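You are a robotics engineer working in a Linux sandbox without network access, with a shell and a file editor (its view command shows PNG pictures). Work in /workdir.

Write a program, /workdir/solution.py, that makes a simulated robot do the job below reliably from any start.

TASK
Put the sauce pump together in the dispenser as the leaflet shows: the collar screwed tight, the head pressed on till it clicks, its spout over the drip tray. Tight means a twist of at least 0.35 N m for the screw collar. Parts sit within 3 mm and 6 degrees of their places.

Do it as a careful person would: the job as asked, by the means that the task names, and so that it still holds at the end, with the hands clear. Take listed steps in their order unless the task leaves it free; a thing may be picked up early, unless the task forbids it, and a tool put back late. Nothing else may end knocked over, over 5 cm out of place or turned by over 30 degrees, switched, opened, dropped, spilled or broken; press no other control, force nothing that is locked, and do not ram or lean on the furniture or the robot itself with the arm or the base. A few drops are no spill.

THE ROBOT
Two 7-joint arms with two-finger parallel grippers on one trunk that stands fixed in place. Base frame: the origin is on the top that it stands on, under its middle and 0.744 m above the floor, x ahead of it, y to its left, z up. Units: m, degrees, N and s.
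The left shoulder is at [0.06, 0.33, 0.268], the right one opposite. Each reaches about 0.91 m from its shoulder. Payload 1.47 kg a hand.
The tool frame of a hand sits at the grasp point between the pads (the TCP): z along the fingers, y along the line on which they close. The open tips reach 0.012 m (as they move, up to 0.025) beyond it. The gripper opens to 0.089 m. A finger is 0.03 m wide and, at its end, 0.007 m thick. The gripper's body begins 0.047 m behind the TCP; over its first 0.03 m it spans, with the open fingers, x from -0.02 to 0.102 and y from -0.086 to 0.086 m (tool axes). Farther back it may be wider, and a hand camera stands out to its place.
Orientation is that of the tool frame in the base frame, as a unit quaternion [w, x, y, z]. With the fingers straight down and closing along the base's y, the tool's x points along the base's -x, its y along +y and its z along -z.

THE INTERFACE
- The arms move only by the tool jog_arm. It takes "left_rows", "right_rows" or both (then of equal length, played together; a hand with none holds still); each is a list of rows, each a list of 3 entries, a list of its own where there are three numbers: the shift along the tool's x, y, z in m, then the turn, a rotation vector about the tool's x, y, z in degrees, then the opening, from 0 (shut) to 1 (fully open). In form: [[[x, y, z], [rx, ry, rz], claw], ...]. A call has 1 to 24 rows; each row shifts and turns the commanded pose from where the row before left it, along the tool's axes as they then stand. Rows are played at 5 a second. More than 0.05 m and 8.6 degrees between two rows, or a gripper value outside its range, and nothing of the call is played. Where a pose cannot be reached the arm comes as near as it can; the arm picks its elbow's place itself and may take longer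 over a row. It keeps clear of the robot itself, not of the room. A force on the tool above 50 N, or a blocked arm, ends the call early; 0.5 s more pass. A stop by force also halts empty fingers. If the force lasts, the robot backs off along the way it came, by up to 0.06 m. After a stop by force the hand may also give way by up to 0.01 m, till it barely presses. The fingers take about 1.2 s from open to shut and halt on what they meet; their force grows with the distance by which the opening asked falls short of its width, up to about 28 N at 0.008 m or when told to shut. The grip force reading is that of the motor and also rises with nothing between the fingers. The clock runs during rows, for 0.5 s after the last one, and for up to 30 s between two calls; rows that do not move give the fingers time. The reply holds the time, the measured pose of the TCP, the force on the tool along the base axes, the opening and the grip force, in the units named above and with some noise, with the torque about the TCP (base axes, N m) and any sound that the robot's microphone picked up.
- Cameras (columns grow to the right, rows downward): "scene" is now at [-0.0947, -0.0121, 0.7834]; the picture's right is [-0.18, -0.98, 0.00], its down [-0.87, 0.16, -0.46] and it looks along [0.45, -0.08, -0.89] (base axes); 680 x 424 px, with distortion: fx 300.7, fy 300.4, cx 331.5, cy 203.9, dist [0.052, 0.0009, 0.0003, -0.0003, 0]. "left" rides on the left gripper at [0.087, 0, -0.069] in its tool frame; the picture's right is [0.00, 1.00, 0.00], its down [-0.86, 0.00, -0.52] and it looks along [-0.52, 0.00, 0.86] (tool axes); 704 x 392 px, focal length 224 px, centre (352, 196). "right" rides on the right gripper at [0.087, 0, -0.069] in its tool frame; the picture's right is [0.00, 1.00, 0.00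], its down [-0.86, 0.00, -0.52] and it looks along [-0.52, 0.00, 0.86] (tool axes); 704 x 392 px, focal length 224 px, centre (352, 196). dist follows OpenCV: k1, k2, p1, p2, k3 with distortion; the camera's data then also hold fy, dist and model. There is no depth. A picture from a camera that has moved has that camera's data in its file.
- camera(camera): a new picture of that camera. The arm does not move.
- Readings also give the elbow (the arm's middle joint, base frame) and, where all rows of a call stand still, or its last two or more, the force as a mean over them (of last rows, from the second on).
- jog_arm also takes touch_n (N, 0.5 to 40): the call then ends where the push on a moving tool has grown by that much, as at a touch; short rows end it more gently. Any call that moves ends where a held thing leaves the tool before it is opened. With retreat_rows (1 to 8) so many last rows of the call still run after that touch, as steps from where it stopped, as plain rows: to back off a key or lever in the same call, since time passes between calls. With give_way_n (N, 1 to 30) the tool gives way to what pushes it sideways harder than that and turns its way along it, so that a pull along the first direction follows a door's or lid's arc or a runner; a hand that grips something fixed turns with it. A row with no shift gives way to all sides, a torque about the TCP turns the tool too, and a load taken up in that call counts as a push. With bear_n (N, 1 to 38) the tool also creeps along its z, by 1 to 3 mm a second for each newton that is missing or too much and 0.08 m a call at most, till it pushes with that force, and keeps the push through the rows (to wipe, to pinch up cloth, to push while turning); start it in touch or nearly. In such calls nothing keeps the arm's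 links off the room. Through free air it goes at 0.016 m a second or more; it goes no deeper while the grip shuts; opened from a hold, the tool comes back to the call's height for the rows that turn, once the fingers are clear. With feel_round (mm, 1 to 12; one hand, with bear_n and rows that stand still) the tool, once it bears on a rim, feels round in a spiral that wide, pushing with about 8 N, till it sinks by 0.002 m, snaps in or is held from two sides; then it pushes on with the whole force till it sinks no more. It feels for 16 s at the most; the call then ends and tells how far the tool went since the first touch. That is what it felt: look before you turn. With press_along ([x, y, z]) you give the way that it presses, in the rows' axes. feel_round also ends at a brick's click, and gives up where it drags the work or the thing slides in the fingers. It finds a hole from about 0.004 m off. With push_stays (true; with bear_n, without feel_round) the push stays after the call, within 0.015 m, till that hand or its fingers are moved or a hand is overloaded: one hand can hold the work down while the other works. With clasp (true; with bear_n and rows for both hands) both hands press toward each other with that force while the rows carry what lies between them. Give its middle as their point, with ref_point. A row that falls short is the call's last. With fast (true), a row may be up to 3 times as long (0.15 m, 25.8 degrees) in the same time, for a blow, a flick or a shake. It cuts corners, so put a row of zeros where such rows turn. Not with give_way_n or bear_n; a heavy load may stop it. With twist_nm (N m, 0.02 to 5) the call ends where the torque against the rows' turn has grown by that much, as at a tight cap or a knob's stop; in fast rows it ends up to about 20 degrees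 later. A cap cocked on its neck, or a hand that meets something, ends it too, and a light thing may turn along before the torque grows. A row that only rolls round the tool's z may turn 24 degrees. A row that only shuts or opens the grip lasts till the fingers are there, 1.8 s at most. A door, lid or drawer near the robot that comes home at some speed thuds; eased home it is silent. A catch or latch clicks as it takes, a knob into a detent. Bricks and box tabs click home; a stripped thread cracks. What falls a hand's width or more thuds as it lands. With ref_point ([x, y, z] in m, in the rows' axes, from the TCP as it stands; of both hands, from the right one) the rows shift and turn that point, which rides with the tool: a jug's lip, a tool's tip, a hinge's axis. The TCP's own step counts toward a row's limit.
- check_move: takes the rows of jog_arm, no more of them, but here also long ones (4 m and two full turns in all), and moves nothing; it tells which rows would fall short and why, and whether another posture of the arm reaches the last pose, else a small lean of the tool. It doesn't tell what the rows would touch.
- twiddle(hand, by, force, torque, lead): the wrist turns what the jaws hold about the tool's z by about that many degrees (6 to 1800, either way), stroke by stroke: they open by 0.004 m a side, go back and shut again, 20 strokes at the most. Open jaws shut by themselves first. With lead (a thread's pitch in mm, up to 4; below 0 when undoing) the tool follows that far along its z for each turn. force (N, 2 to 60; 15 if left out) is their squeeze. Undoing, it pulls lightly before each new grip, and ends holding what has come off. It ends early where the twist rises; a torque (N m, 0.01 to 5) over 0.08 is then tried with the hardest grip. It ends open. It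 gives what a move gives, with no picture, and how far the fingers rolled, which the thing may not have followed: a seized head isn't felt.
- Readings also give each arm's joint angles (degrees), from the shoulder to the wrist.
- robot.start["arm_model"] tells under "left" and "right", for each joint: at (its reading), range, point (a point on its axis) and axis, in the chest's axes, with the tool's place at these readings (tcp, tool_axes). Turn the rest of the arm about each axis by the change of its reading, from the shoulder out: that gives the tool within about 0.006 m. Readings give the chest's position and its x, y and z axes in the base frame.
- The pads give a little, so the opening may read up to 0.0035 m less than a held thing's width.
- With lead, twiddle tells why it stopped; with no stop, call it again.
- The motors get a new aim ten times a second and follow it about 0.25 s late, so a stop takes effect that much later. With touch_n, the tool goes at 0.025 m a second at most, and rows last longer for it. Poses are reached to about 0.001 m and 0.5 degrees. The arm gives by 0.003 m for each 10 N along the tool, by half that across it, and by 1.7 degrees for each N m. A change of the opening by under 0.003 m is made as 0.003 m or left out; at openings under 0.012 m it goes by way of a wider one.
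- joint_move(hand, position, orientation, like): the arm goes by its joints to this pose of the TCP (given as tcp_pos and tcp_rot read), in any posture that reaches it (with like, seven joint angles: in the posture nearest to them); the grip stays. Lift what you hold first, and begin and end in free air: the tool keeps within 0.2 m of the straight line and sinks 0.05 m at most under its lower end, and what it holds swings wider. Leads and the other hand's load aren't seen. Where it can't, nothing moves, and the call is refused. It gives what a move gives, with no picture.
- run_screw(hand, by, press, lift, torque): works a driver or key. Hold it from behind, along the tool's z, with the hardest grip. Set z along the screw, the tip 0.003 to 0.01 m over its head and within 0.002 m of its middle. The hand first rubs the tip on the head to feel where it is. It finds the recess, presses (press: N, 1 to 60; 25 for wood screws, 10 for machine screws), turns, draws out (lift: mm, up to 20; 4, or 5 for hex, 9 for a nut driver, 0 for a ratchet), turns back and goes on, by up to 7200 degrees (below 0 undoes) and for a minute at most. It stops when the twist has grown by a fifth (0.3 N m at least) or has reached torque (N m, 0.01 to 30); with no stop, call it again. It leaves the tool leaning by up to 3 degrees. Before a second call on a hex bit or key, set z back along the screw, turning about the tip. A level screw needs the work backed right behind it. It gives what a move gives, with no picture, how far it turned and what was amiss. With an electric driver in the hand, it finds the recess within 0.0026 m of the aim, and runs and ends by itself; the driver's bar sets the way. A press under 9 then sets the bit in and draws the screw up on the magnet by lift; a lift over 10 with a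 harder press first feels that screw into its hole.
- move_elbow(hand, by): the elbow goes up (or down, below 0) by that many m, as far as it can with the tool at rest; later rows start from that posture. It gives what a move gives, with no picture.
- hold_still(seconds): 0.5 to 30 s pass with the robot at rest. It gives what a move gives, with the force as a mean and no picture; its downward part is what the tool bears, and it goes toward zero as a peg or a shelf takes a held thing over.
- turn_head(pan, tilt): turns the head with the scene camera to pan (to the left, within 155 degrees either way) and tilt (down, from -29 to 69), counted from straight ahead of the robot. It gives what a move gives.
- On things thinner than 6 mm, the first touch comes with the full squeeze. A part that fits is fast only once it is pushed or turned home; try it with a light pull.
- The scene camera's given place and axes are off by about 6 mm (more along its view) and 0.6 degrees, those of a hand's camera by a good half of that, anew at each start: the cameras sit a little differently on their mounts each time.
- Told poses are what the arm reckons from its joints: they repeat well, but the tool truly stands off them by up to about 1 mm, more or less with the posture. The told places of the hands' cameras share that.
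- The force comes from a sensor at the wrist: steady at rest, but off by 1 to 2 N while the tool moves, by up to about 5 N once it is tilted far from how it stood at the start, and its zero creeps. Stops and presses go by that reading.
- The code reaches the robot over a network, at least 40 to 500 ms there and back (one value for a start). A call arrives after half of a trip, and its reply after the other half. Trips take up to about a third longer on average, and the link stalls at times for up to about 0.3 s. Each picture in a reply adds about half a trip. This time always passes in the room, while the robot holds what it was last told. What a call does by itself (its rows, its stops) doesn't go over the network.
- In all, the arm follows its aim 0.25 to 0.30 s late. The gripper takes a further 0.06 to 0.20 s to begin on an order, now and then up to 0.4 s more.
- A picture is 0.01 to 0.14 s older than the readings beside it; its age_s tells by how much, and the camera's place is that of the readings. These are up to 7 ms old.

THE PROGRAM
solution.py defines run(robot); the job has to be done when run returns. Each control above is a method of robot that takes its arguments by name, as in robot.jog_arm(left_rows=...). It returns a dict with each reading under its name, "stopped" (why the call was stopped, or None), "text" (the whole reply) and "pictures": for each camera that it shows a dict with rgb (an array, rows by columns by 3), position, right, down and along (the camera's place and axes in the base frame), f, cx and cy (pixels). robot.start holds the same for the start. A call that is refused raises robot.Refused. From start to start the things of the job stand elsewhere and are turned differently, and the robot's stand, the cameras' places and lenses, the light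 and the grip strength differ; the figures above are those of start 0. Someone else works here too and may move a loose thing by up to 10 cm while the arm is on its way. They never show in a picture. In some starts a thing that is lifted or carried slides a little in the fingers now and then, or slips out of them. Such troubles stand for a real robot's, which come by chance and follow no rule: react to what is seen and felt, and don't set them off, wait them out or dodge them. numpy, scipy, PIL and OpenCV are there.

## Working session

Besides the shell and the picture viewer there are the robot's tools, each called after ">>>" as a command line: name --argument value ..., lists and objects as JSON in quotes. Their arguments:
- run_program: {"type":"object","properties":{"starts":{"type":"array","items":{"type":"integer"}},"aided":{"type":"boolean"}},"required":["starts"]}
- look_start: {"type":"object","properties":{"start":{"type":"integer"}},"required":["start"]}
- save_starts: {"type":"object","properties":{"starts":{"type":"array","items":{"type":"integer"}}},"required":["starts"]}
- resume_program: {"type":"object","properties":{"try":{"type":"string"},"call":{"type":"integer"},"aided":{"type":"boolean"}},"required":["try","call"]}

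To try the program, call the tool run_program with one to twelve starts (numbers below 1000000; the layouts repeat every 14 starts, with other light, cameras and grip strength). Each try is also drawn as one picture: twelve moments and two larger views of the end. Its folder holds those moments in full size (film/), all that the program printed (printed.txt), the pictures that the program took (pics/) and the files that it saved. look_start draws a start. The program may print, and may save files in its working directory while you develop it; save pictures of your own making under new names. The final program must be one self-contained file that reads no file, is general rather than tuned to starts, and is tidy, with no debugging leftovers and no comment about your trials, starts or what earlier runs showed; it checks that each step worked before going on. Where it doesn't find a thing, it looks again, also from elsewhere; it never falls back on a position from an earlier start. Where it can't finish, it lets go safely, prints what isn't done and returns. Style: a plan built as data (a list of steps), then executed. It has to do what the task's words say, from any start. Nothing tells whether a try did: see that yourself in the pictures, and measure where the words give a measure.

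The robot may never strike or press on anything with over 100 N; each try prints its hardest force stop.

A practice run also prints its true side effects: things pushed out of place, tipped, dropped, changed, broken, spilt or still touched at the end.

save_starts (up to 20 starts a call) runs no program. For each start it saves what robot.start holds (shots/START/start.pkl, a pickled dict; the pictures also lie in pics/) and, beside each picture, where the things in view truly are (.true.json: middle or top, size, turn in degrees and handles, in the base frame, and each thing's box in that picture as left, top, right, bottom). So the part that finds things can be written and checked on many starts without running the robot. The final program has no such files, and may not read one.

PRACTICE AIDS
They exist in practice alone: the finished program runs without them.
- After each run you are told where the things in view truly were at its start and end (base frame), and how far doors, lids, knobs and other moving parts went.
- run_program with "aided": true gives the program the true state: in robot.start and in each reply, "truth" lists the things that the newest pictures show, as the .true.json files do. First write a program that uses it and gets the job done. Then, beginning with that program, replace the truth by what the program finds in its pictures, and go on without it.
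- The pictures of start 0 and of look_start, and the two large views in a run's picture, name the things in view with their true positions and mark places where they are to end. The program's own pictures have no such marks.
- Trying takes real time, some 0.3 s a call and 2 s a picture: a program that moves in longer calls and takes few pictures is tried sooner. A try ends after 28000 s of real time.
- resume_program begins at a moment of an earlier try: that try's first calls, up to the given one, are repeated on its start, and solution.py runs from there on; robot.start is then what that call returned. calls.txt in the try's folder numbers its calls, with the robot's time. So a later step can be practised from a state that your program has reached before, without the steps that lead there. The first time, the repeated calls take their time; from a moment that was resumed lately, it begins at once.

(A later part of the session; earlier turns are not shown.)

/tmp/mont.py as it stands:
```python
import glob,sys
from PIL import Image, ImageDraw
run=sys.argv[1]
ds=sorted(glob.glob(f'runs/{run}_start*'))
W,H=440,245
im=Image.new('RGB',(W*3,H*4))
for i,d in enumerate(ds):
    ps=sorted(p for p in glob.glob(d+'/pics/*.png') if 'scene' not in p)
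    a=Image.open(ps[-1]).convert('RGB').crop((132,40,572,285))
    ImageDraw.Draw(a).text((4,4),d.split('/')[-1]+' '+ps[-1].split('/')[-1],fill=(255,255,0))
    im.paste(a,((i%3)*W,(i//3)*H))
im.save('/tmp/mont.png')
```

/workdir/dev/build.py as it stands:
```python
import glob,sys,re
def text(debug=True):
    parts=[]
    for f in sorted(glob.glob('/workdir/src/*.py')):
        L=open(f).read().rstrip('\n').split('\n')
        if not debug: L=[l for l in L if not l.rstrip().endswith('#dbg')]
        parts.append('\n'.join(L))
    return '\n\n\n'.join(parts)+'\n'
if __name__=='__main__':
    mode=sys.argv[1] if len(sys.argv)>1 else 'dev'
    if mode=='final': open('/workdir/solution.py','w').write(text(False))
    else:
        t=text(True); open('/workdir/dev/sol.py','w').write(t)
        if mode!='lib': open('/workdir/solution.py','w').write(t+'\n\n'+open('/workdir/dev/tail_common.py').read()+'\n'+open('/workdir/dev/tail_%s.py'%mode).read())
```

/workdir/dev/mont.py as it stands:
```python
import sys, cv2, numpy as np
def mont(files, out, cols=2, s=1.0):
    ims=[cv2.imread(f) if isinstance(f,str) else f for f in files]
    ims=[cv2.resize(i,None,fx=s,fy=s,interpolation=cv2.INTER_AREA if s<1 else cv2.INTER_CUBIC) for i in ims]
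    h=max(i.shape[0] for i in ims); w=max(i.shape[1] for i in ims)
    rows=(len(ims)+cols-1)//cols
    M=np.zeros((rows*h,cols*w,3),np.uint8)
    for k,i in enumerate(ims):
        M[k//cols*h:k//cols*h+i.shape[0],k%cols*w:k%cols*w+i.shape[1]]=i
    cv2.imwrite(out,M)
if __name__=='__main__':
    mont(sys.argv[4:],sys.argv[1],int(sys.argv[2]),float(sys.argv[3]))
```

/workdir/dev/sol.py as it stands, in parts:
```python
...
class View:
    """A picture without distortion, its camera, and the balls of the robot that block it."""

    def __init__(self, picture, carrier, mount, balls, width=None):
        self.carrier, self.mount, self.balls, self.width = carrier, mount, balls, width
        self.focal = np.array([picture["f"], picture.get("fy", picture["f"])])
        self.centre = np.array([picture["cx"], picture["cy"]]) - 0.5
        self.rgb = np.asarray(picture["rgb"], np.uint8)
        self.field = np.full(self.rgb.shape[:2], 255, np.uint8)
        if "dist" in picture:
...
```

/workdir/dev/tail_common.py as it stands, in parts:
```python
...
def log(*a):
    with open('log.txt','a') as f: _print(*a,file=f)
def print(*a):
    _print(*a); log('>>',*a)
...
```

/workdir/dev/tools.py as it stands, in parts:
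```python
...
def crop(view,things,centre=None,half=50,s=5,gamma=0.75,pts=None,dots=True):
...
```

```bash
cd /workdir && ls runs/064_start429/pics | grep png | sed 's/.png//; s/_left/L/; s/_right/R/' | tr '\n' ' '; echo; echo; ls runs/064_start431/pics | grep png | sed 's/.png//; s/_left/L/; s/_right/R/' | tr '\n' ' '; echo; grep camera runs/064_start429/calls.txt | awk '{printf "%s:%d ",$1,$2}'
```

```text
000L 000R 000_scene 001_scene 006L 012L 016L 024R 028R 031R 037R 041R 051R 063R 072L 075L 086L 095L 102L 105L 116L 125L 137R 140R 155R 161L 168R 176L 180R 184L 189L 193L 200L 208R 219L 224L 230L 237R 248L 252L 255R 260L 266L 277R 281R 285R 295R 305R 309R 319L 322L 331L 336L 342L 348R 360L 363L 372R 384R 389R 397L 400L 415R 423R 426R 436R 444L 463L 469L 472L 476L 479L 483L 490L 496L 505L 520R 534L 537L 555L 558L 569L 572L 577L 580L 589L 592L 603R 606R 616R 619R 625R 628R 662L 665L 676L 696L 708R 711R 722R 731R 735R 740R 775R 781R 784R 794R 803R 809R 812R 822R 846R 

000L 000R 000_scene 001_scene 006L 010L 015L 021R 026R 031R 036R 041L 045L 056L 068L 074L 077L 088L 097L 105R 109R 119R 128R 136L 139L 148L 152L 161L 169L 177R 186L 192L 198R 206L 209L 218L 223R 235L 238L 260R 263R 280R 283R 294R 314R 323L 326L 335L 345L 349L 353L 391L 400R 403R 412R 422R 428R 431R 440R 466R 470R 489R 493R 503R 
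1:0 5:12 10:19 13:23 19:35 22:39 25:43 30:80 33:83 41:93 51:109 58:121 61:123 70:135 78:145 84:155 87:157 96:169 104:180 114:207 117:210 130:230 136:240 142:253 149:271 152:277 156:286 160:293 164:302 170:314 177:332 187:355 191:363 197:377 203:389 213:411 217:420 220:425 224:432 230:447 240:470 243:478 247:488 256:512 265:534 269:542 278:566 281:569 290:588 294:596 300:611 306:624 317:650 320:653 328:669 340:693 344:700 352:717 355:720 369:757 377:776 380:782 389:801 397:824 415:867 420:877 423:884 427:893 430:901 434:910 440:925 446:939 454:974 469:1008 482:1053 485:1056 503:1090 506:1093 516:1108 519:1113 524:1125 527:1128 536:1145 539:1151 549:1173 552:1175 562:1191 565:1196 571:1209 574:1212 607:1275 610:1278 620:1294 640:1317 652:1340 655:1344 665:1359 674:1372 678:1379 683:1388 717:1487 723:1497 726:1500 735:1513 744:1527 750:1537 753:1540 763:1556 787:1583 
```

View /workdir/runs/064_start429/film.png

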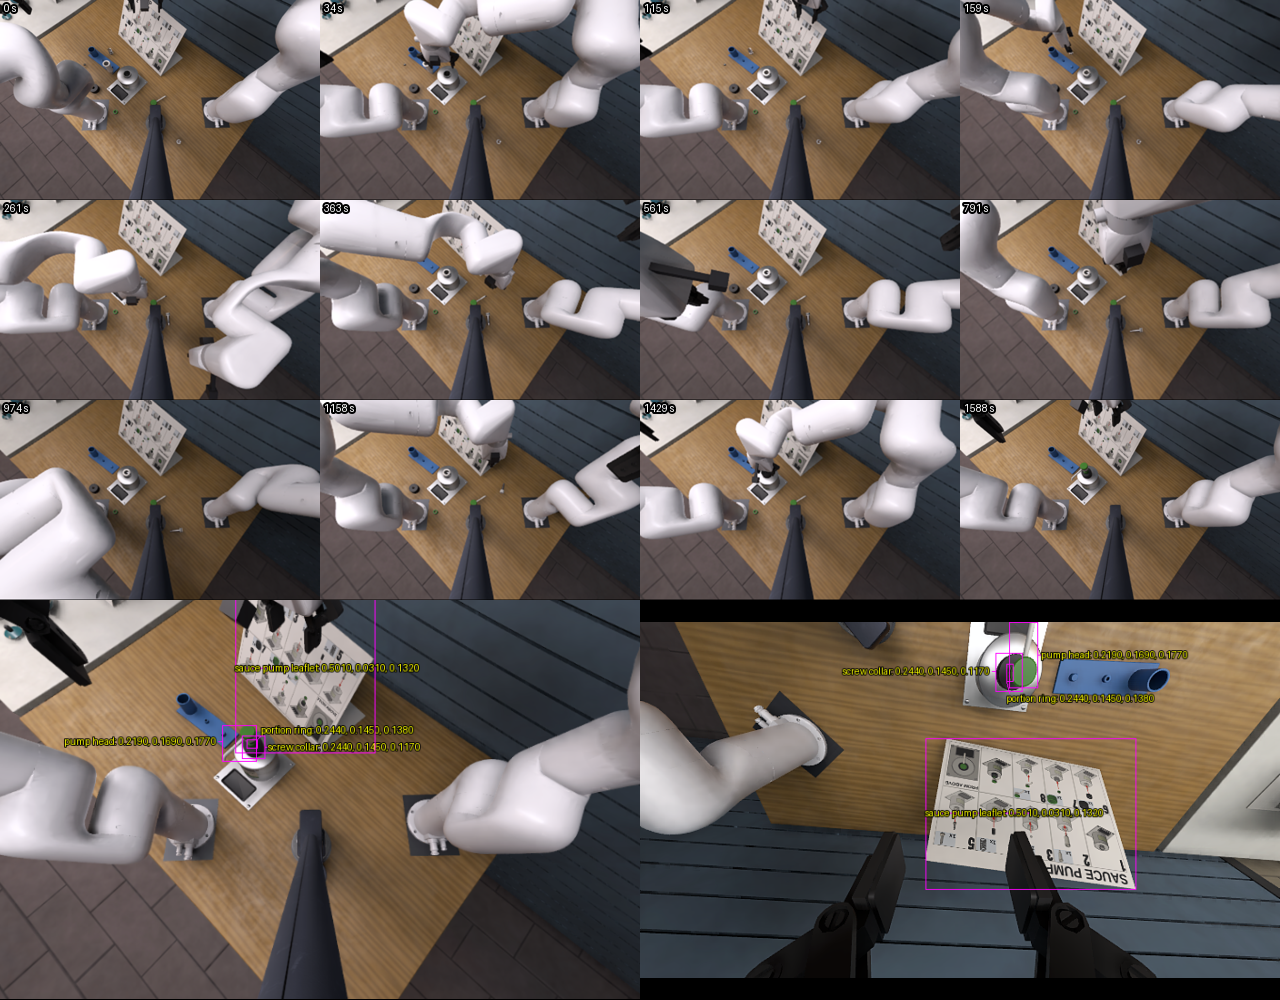

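```bash
cd /workdir && cat > /tmp/mont3.py <<'E'
import glob,sys
from PIL import Image, ImageDraw
d=sys.argv[1]; a0,a1=int(sys.argv[2]),int(sys.argv[3])
ps=[p for p in sorted(glob.glob(f'runs/{d}/pics/*.png')) if a0<=int(p.split('/')[-1][:3])<=a1]
W,H=340,270
n=len(ps)
im=Image.new('RGB',(W*4,H*((n+3)//4)))
for i,p in enumerate(ps):
    a=Image.open(p).convert('RGB').crop((352-170,70,352+170,340))
    ImageDraw.Draw(a).text((4,4),p.split('/')[-1],fill=(255,255,0))
    im.paste(a,((i%4)*W,(i//4)*H))
im.save('/tmp/mont.png')
E
python /tmp/mont3.py 064_start429 534 628; awk '$1>=482 && $1<=590' runs/064_start429/calls.txt | sed 's/ s jog_arm/j/; s/ s joint_move/M/; s/ s camera/C/; s/ /:/' | tr '\n' ' '
```

```text
482:1053.1C 483:1054.7j 484:1055.7j 485:1056.0C 486:1057.4j 487:1059.2j 488:1060.9j 489:1062.1j 490:1063.7j 491:1065.9M 492:1067.5M 493:1069.2M 494:1070.7j 495:1072.8j 496:1074.2j 497:1075.8j 498:1081.8j 499:1084.2M 500:1086.5M 501:1088.8M 502:1089.8j 503:1090.1C 504:1091.7j 505:1092.7j 506:1093.0C 507:1094.2j 508:1096.1j 509:1097.7j 510:1099.0j 511:1100.4j 512:1101.4j 513:1104.7M 514:1106.9M 515:1107.9j 516:1108.2C 517:1111.8M 518:1112.9j 519:1113.1C 520:1118.8j 521:1121.7M 522:1124.6M 523:1125.6j 524:1125.8C 525:1127.6j 526:1128.6j 527:1128.8C 528:1130.1j 529:1132.4j 530:1134.3j 531:1135.5j 532:1137.0j 533:1141.3M 534:1144.5M 535:1145.5j 536:1145.8C 537:1150.1M 538:1151.0j 539:1151.3C 540:1158.3j 541:1160.8M 542:1162.4M 543:1165.0M 544:1166.7M 545:1168.3M 546:1170.4M 547:1171.7M 548:1172.7j 549:1173.0C 550:1174.7j 551:1175.6j 552:1175.9C 553:1177.3j 554:1179.2j 555:1181.0j 556:1182.4j 557:1184.0j 558:1187.2M 559:1188.7M 560:1190.0M 561:1191.2j 562:1191.4C 563:1195.1M 564:1196.1j 565:1196.3C 566:1202.9j 567:1205.3M 568:1206.7M 569:1208.1M 570:1209.1j 571:1209.3C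 572:1211.1j 573:1212.1j 574:1212.3C 575:1213.7j 576:1215.5j 577:1217.1j 578:1218.3j 579:1219.9j 580:1225.7M 581:1226.9M 582:1228.2M 583:1229.6M 584:1231.0M 585:1232.5M 586:1234.1M 587:1235.8M 588:1237.5M 589:1239.0j 590:1241.2j 
```

View /tmp/mont.png

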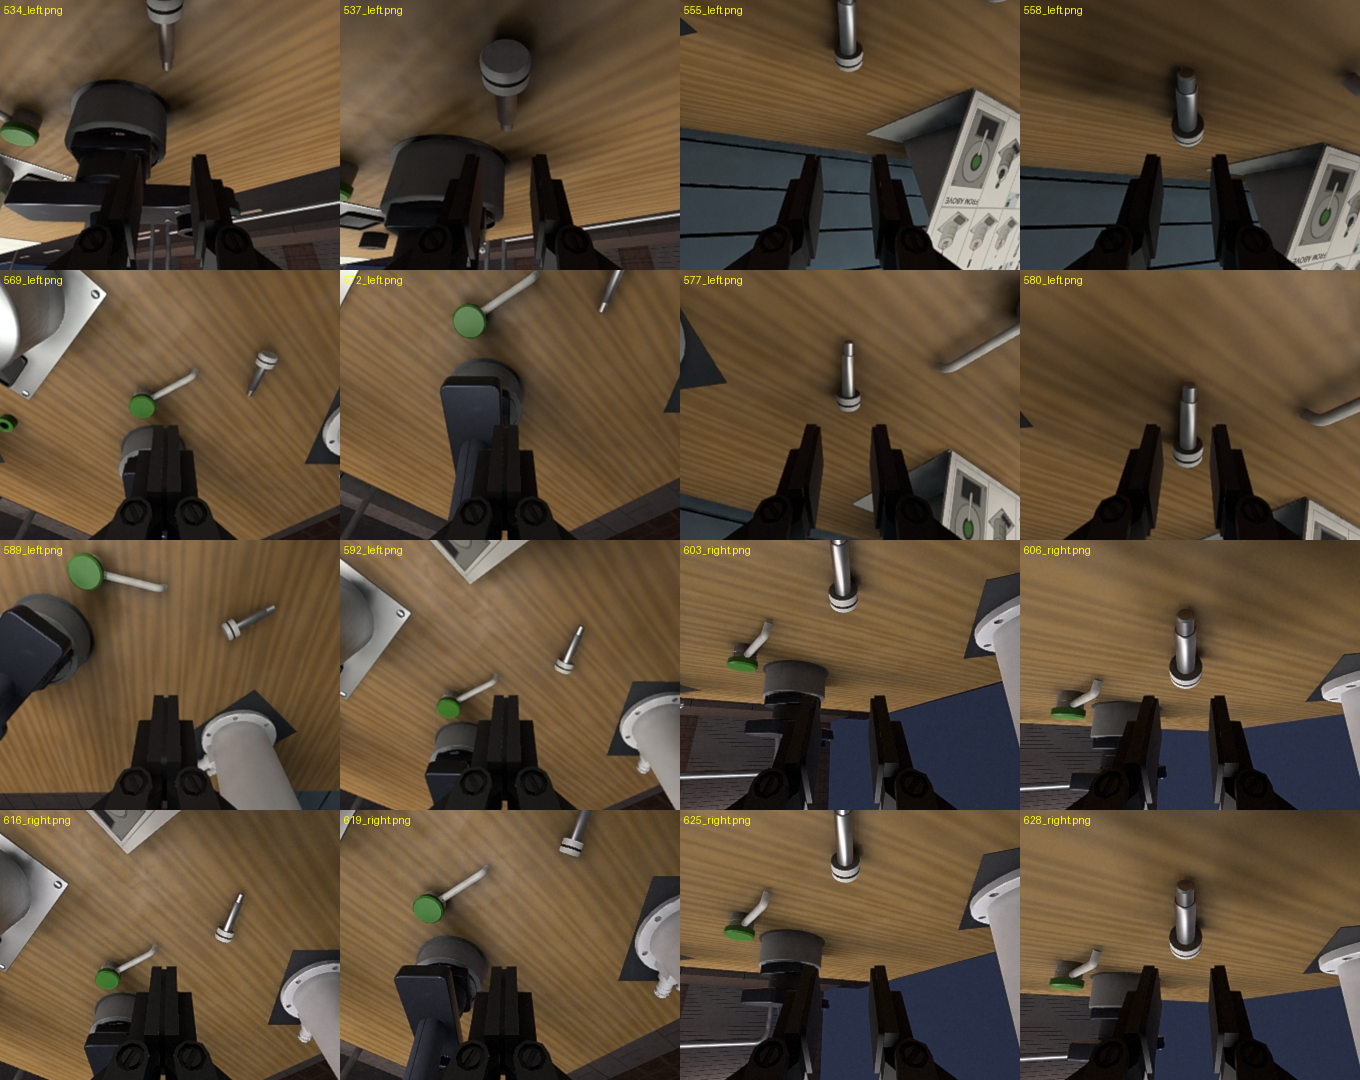

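```bash
cd /workdir && cat > /tmp/sl.py <<'E'
import glob,re,collections
C=collections.defaultdict(lambda:[0,0]); per=collections.Counter(); after=collections.defaultdict(lambda:[0,0])
for f in sorted(glob.glob('runs/0[3-6]*_start*/log.txt')):
    cur=None; n=0
    for l in open(f):
        m=re.match(r'errand (.+) (left|right) (\w+) \S+ tilt (-?\d+) lean (\d+)',l)
        if m: pend=(m[1],'lying' if int(m[5])>45 else 'up'); cur=None
        if l.startswith('   gripped'):
            cur=pend; C[cur][0]+=1
            if n: after[cur[1]][0]+=1
        if 'has slipped' in l and cur:
            C[cur][1]+=1
            if n: after[cur[1]][1]+=1
            n+=1; cur=None
    per[n]+=1
for k in sorted(C): print(k,C[k])
print(per,dict(after))
E
python /tmp/sl.py; cat > dev/tail_r429.py <<'E'
def run(robot):
    def show(r): print(r['time'], r['stopped'], r['left_gripper_width'], r['left_grasp_force'], r['left_force'], r['left_tcp_pos'], r.get('heard'))
    def truth():
        r=robot.camera(camera='left'); print([(t['centre'],t['tilt'],t['yaw']) for t in r['truth'] if 'plunger' in t['name']])
    r=robot.start; show(r); truth()
    R=Rotation.from_quat(np.roll(r['left_tcp_rot'],-1)).as_matrix()
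    for dz,n in ((.004,3),(.022,4)):
        r=robot.jog_arm(left_rows=[[(R.T@Z*dz).tolist(),[0,0,0],0]]*n); show(r); truth()
E
python dev/build.py r429
```

```text
('ball', 'up') [113, 3]
('barrel', 'lying') [2, 0]
('barrel', 'up') [101, 4]
('collar', 'lying') [9, 0]
('collar', 'up') [118, 4]
('head', 'lying') [12, 3]
('head', 'up') [111, 2]
('plunger', 'lying') [11, 0]
('plunger', 'up') [105, 2]
('portion ring', 'lying') [3, 0]
('portion ring', 'up') [102, 3]
('spring', 'lying') [41, 5]
('spring', 'up') [80, 4]
Counter({0: 89, 1: 19, 2: 4, 3: 1}) {'up': [88, 4], 'lying': [20, 2]}
```

>>> resume_program --try "064_start429" --call 509 --aided true

```text
start 429: the program ran to its end; ended at 1102 s after 5 calls; force stops 0; side effects: none; picture: runs/065_start429/film.png
truly, at the start (base frame, m): pump barrel middle [0.306, 0.258, 0.061], turned 32.0 degrees; valve ball middle [0.366, 0.43, 0.007], turned -65.0 degrees; pump spring middle [0.451, 0.276, 0.021], turned -69.0 degrees; pump plunger middle [-0.099, -0.116, 0.032], turned -71.0 degrees; portion ring middle [0.064, 0.221, 0.007], turned -55.0 degrees; screw collar middle [0.203, 0.35, 0.014], turned 158.0 degrees; pump head middle [0.125, -0.02, 0.014], turned 31.0 degrees; sauce pump leaflet middle [0.501, 0.031, 0.132], turned -139.0 degrees; drying stand middle [0.39, 0.318, 0.031], turned -130.0 degrees
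truly, at the end (base frame, m): pump plunger middle [0.136, -0.15, 0.009], turned -83.0 degrees; portion ring middle [0.064, 0.221, 0.007], turned -55.0 degrees; screw collar middle [0.203, 0.35, 0.014], turned 158.0 degrees; pump head middle [0.125, -0.02, 0.014], turned 31.0 degrees; sauce pump leaflet middle [0.501, 0.031, 0.132], turned -139.0 degrees
1097.7 None 0.012 27.7 [0.5, 0.3, 0.4] [0.1416, -0.1441, 0.0304] None
[([0.158, -0.148, 0.008], 98, -99.0)]
1099.6 None 0.012 28.2 [0.3, 0.2, -0.8] [0.141, -0.1437, 0.0422] None
[([0.157, -0.147, 0.02], 98, -99.0)]
1101.5 stopped in row 4 (left hand): the held thing left the tool; the commanded pose is now the measured one 0.0 22.7 [0.6, 0.3, 0.1] [0.1413, -0.1436, 0.1131] None
[([0.136, -0.15, 0.009], 98, -83.0)]
```

```bash
cd /workdir && python dev/build.py final && cmp solution.py runs/064_start435/solution.py && echo "solution.py is the tested file" && python dev/tidy.py && cat > /tmp/chk.py <<'E'
import numpy as np
D={424:([0.496,-0.074,0.13],[0.496,-0.074,0.109],[0.489,-0.108,0.169],-10),
425:([0.519,0.13,0.133],[0.519,0.131,0.112],[0.511,0.164,0.173],-167),
426:([0.335,0.129,0.131],[0.336,0.129,0.11],[0.317,0.158,0.17],-148),
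427:([0.409,0.079,0.132],[0.409,0.079,0.111],[0.4,0.112,0.171],-167),
428:([0.575,-0.082,0.132],[0.576,-0.082,0.111],[0.571,-0.117,0.171],-8),
429:([0.244,0.145,0.138],[0.244,0.145,0.117],[0.219,0.169,0.177],-134),
430:([0.283,-0.098,0.135],[0.282,-0.098,0.114],[0.255,-0.119,0.174],-53),
431:([0.326,-0.16,0.132],[0.326,-0.159,0.111],[0.297,-0.18,0.17],-54),
432:([0.195,-0.267,0.132],[0.195,-0.266,0.111],[0.161,-0.266,0.171],-91),
433:([0.265,-0.09,0.128],[0.265,-0.09,0.107],[0.239,-0.113,0.167],-48),
434:([0.308,-0.079,0.133],[0.308,-0.079,0.112],[0.274,-0.088,0.173],-75),
435:([0.333,-0.175,0.13],[0.333,-0.175,0.109],[0.304,-0.193,0.169],-58)}
E=[-75,-58,-46,-37,-11,-166,-147,-167,-7,-133,-52,-55,-92,-49]
for s,(r,c,h,y) in D.items():
    a=np.radians(y-90); ax=np.array(h[:2])-0.0345*np.array([np.cos(a),np.sin(a)])
    print(s,'yaw off',y-E[s%14],'head-ring',round((h[2]-r[2])*1e3),'ring-collar',round((r[2]-c[2])*1e3),'axis off',np.round((ax-c[:2])*1e3,1))
E
python /tmp/chk.py; python /tmp/mont.py 064
```

```text
solution.py is the tested file
unused []
undefined set()
long [] debug []
424 yaw off 1 head-ring 39 ring-collar 21 axis off [-1. -0.]
425 yaw off -1 head-ring 40 ring-collar 21 axis off [-0.2 -0.6]
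426 yaw off -1 head-ring 39 ring-collar 21 axis off [-0.7 -0.3]
427 yaw off 0 head-ring 39 ring-collar 21 axis off [-1.2 -0.6]
428 yaw off -1 head-ring 39 ring-collar 21 axis off [-0.2 -0.8]
429 yaw off -1 head-ring 39 ring-collar 21 axis off [-0.2  0. ]
430 yaw off -1 head-ring 39 ring-collar 21 axis off [ 0.6 -0.2]
431 yaw off 1 head-ring 38 ring-collar 21 axis off [-1.1 -0.7]
432 yaw off 1 head-ring 39 ring-collar 21 axis off [ 0.5 -0.6]
433 yaw off 1 head-ring 39 ring-collar 21 axis off [-0.4  0.1]
434 yaw off 0 head-ring 40 ring-collar 21 axis off [-0.7 -0.1]
435 yaw off 0 head-ring 39 ring-collar 21 axis off [0.3 0.3]
```

View /tmp/mont.png

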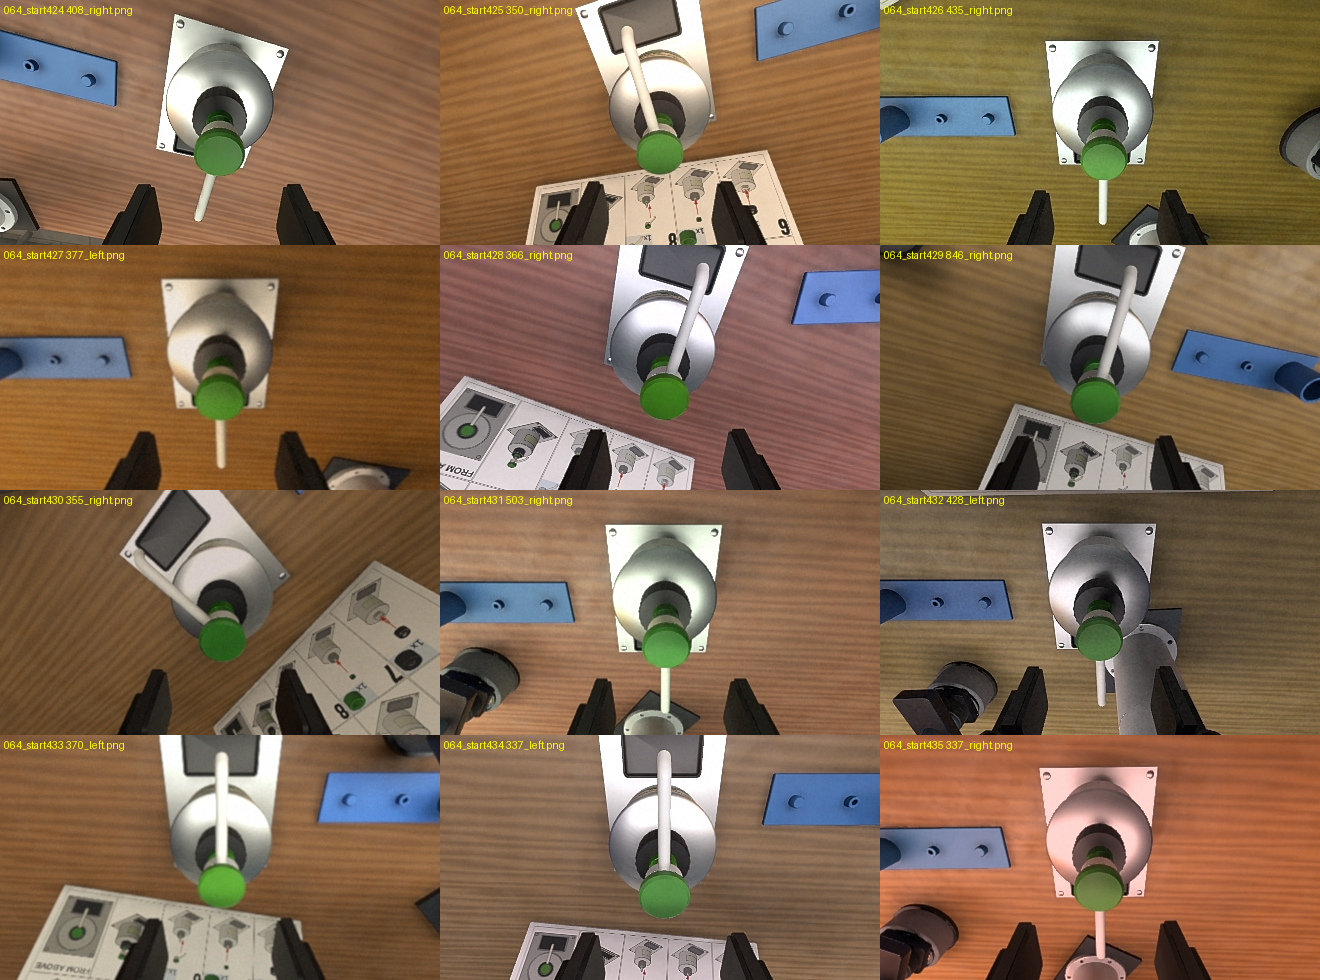

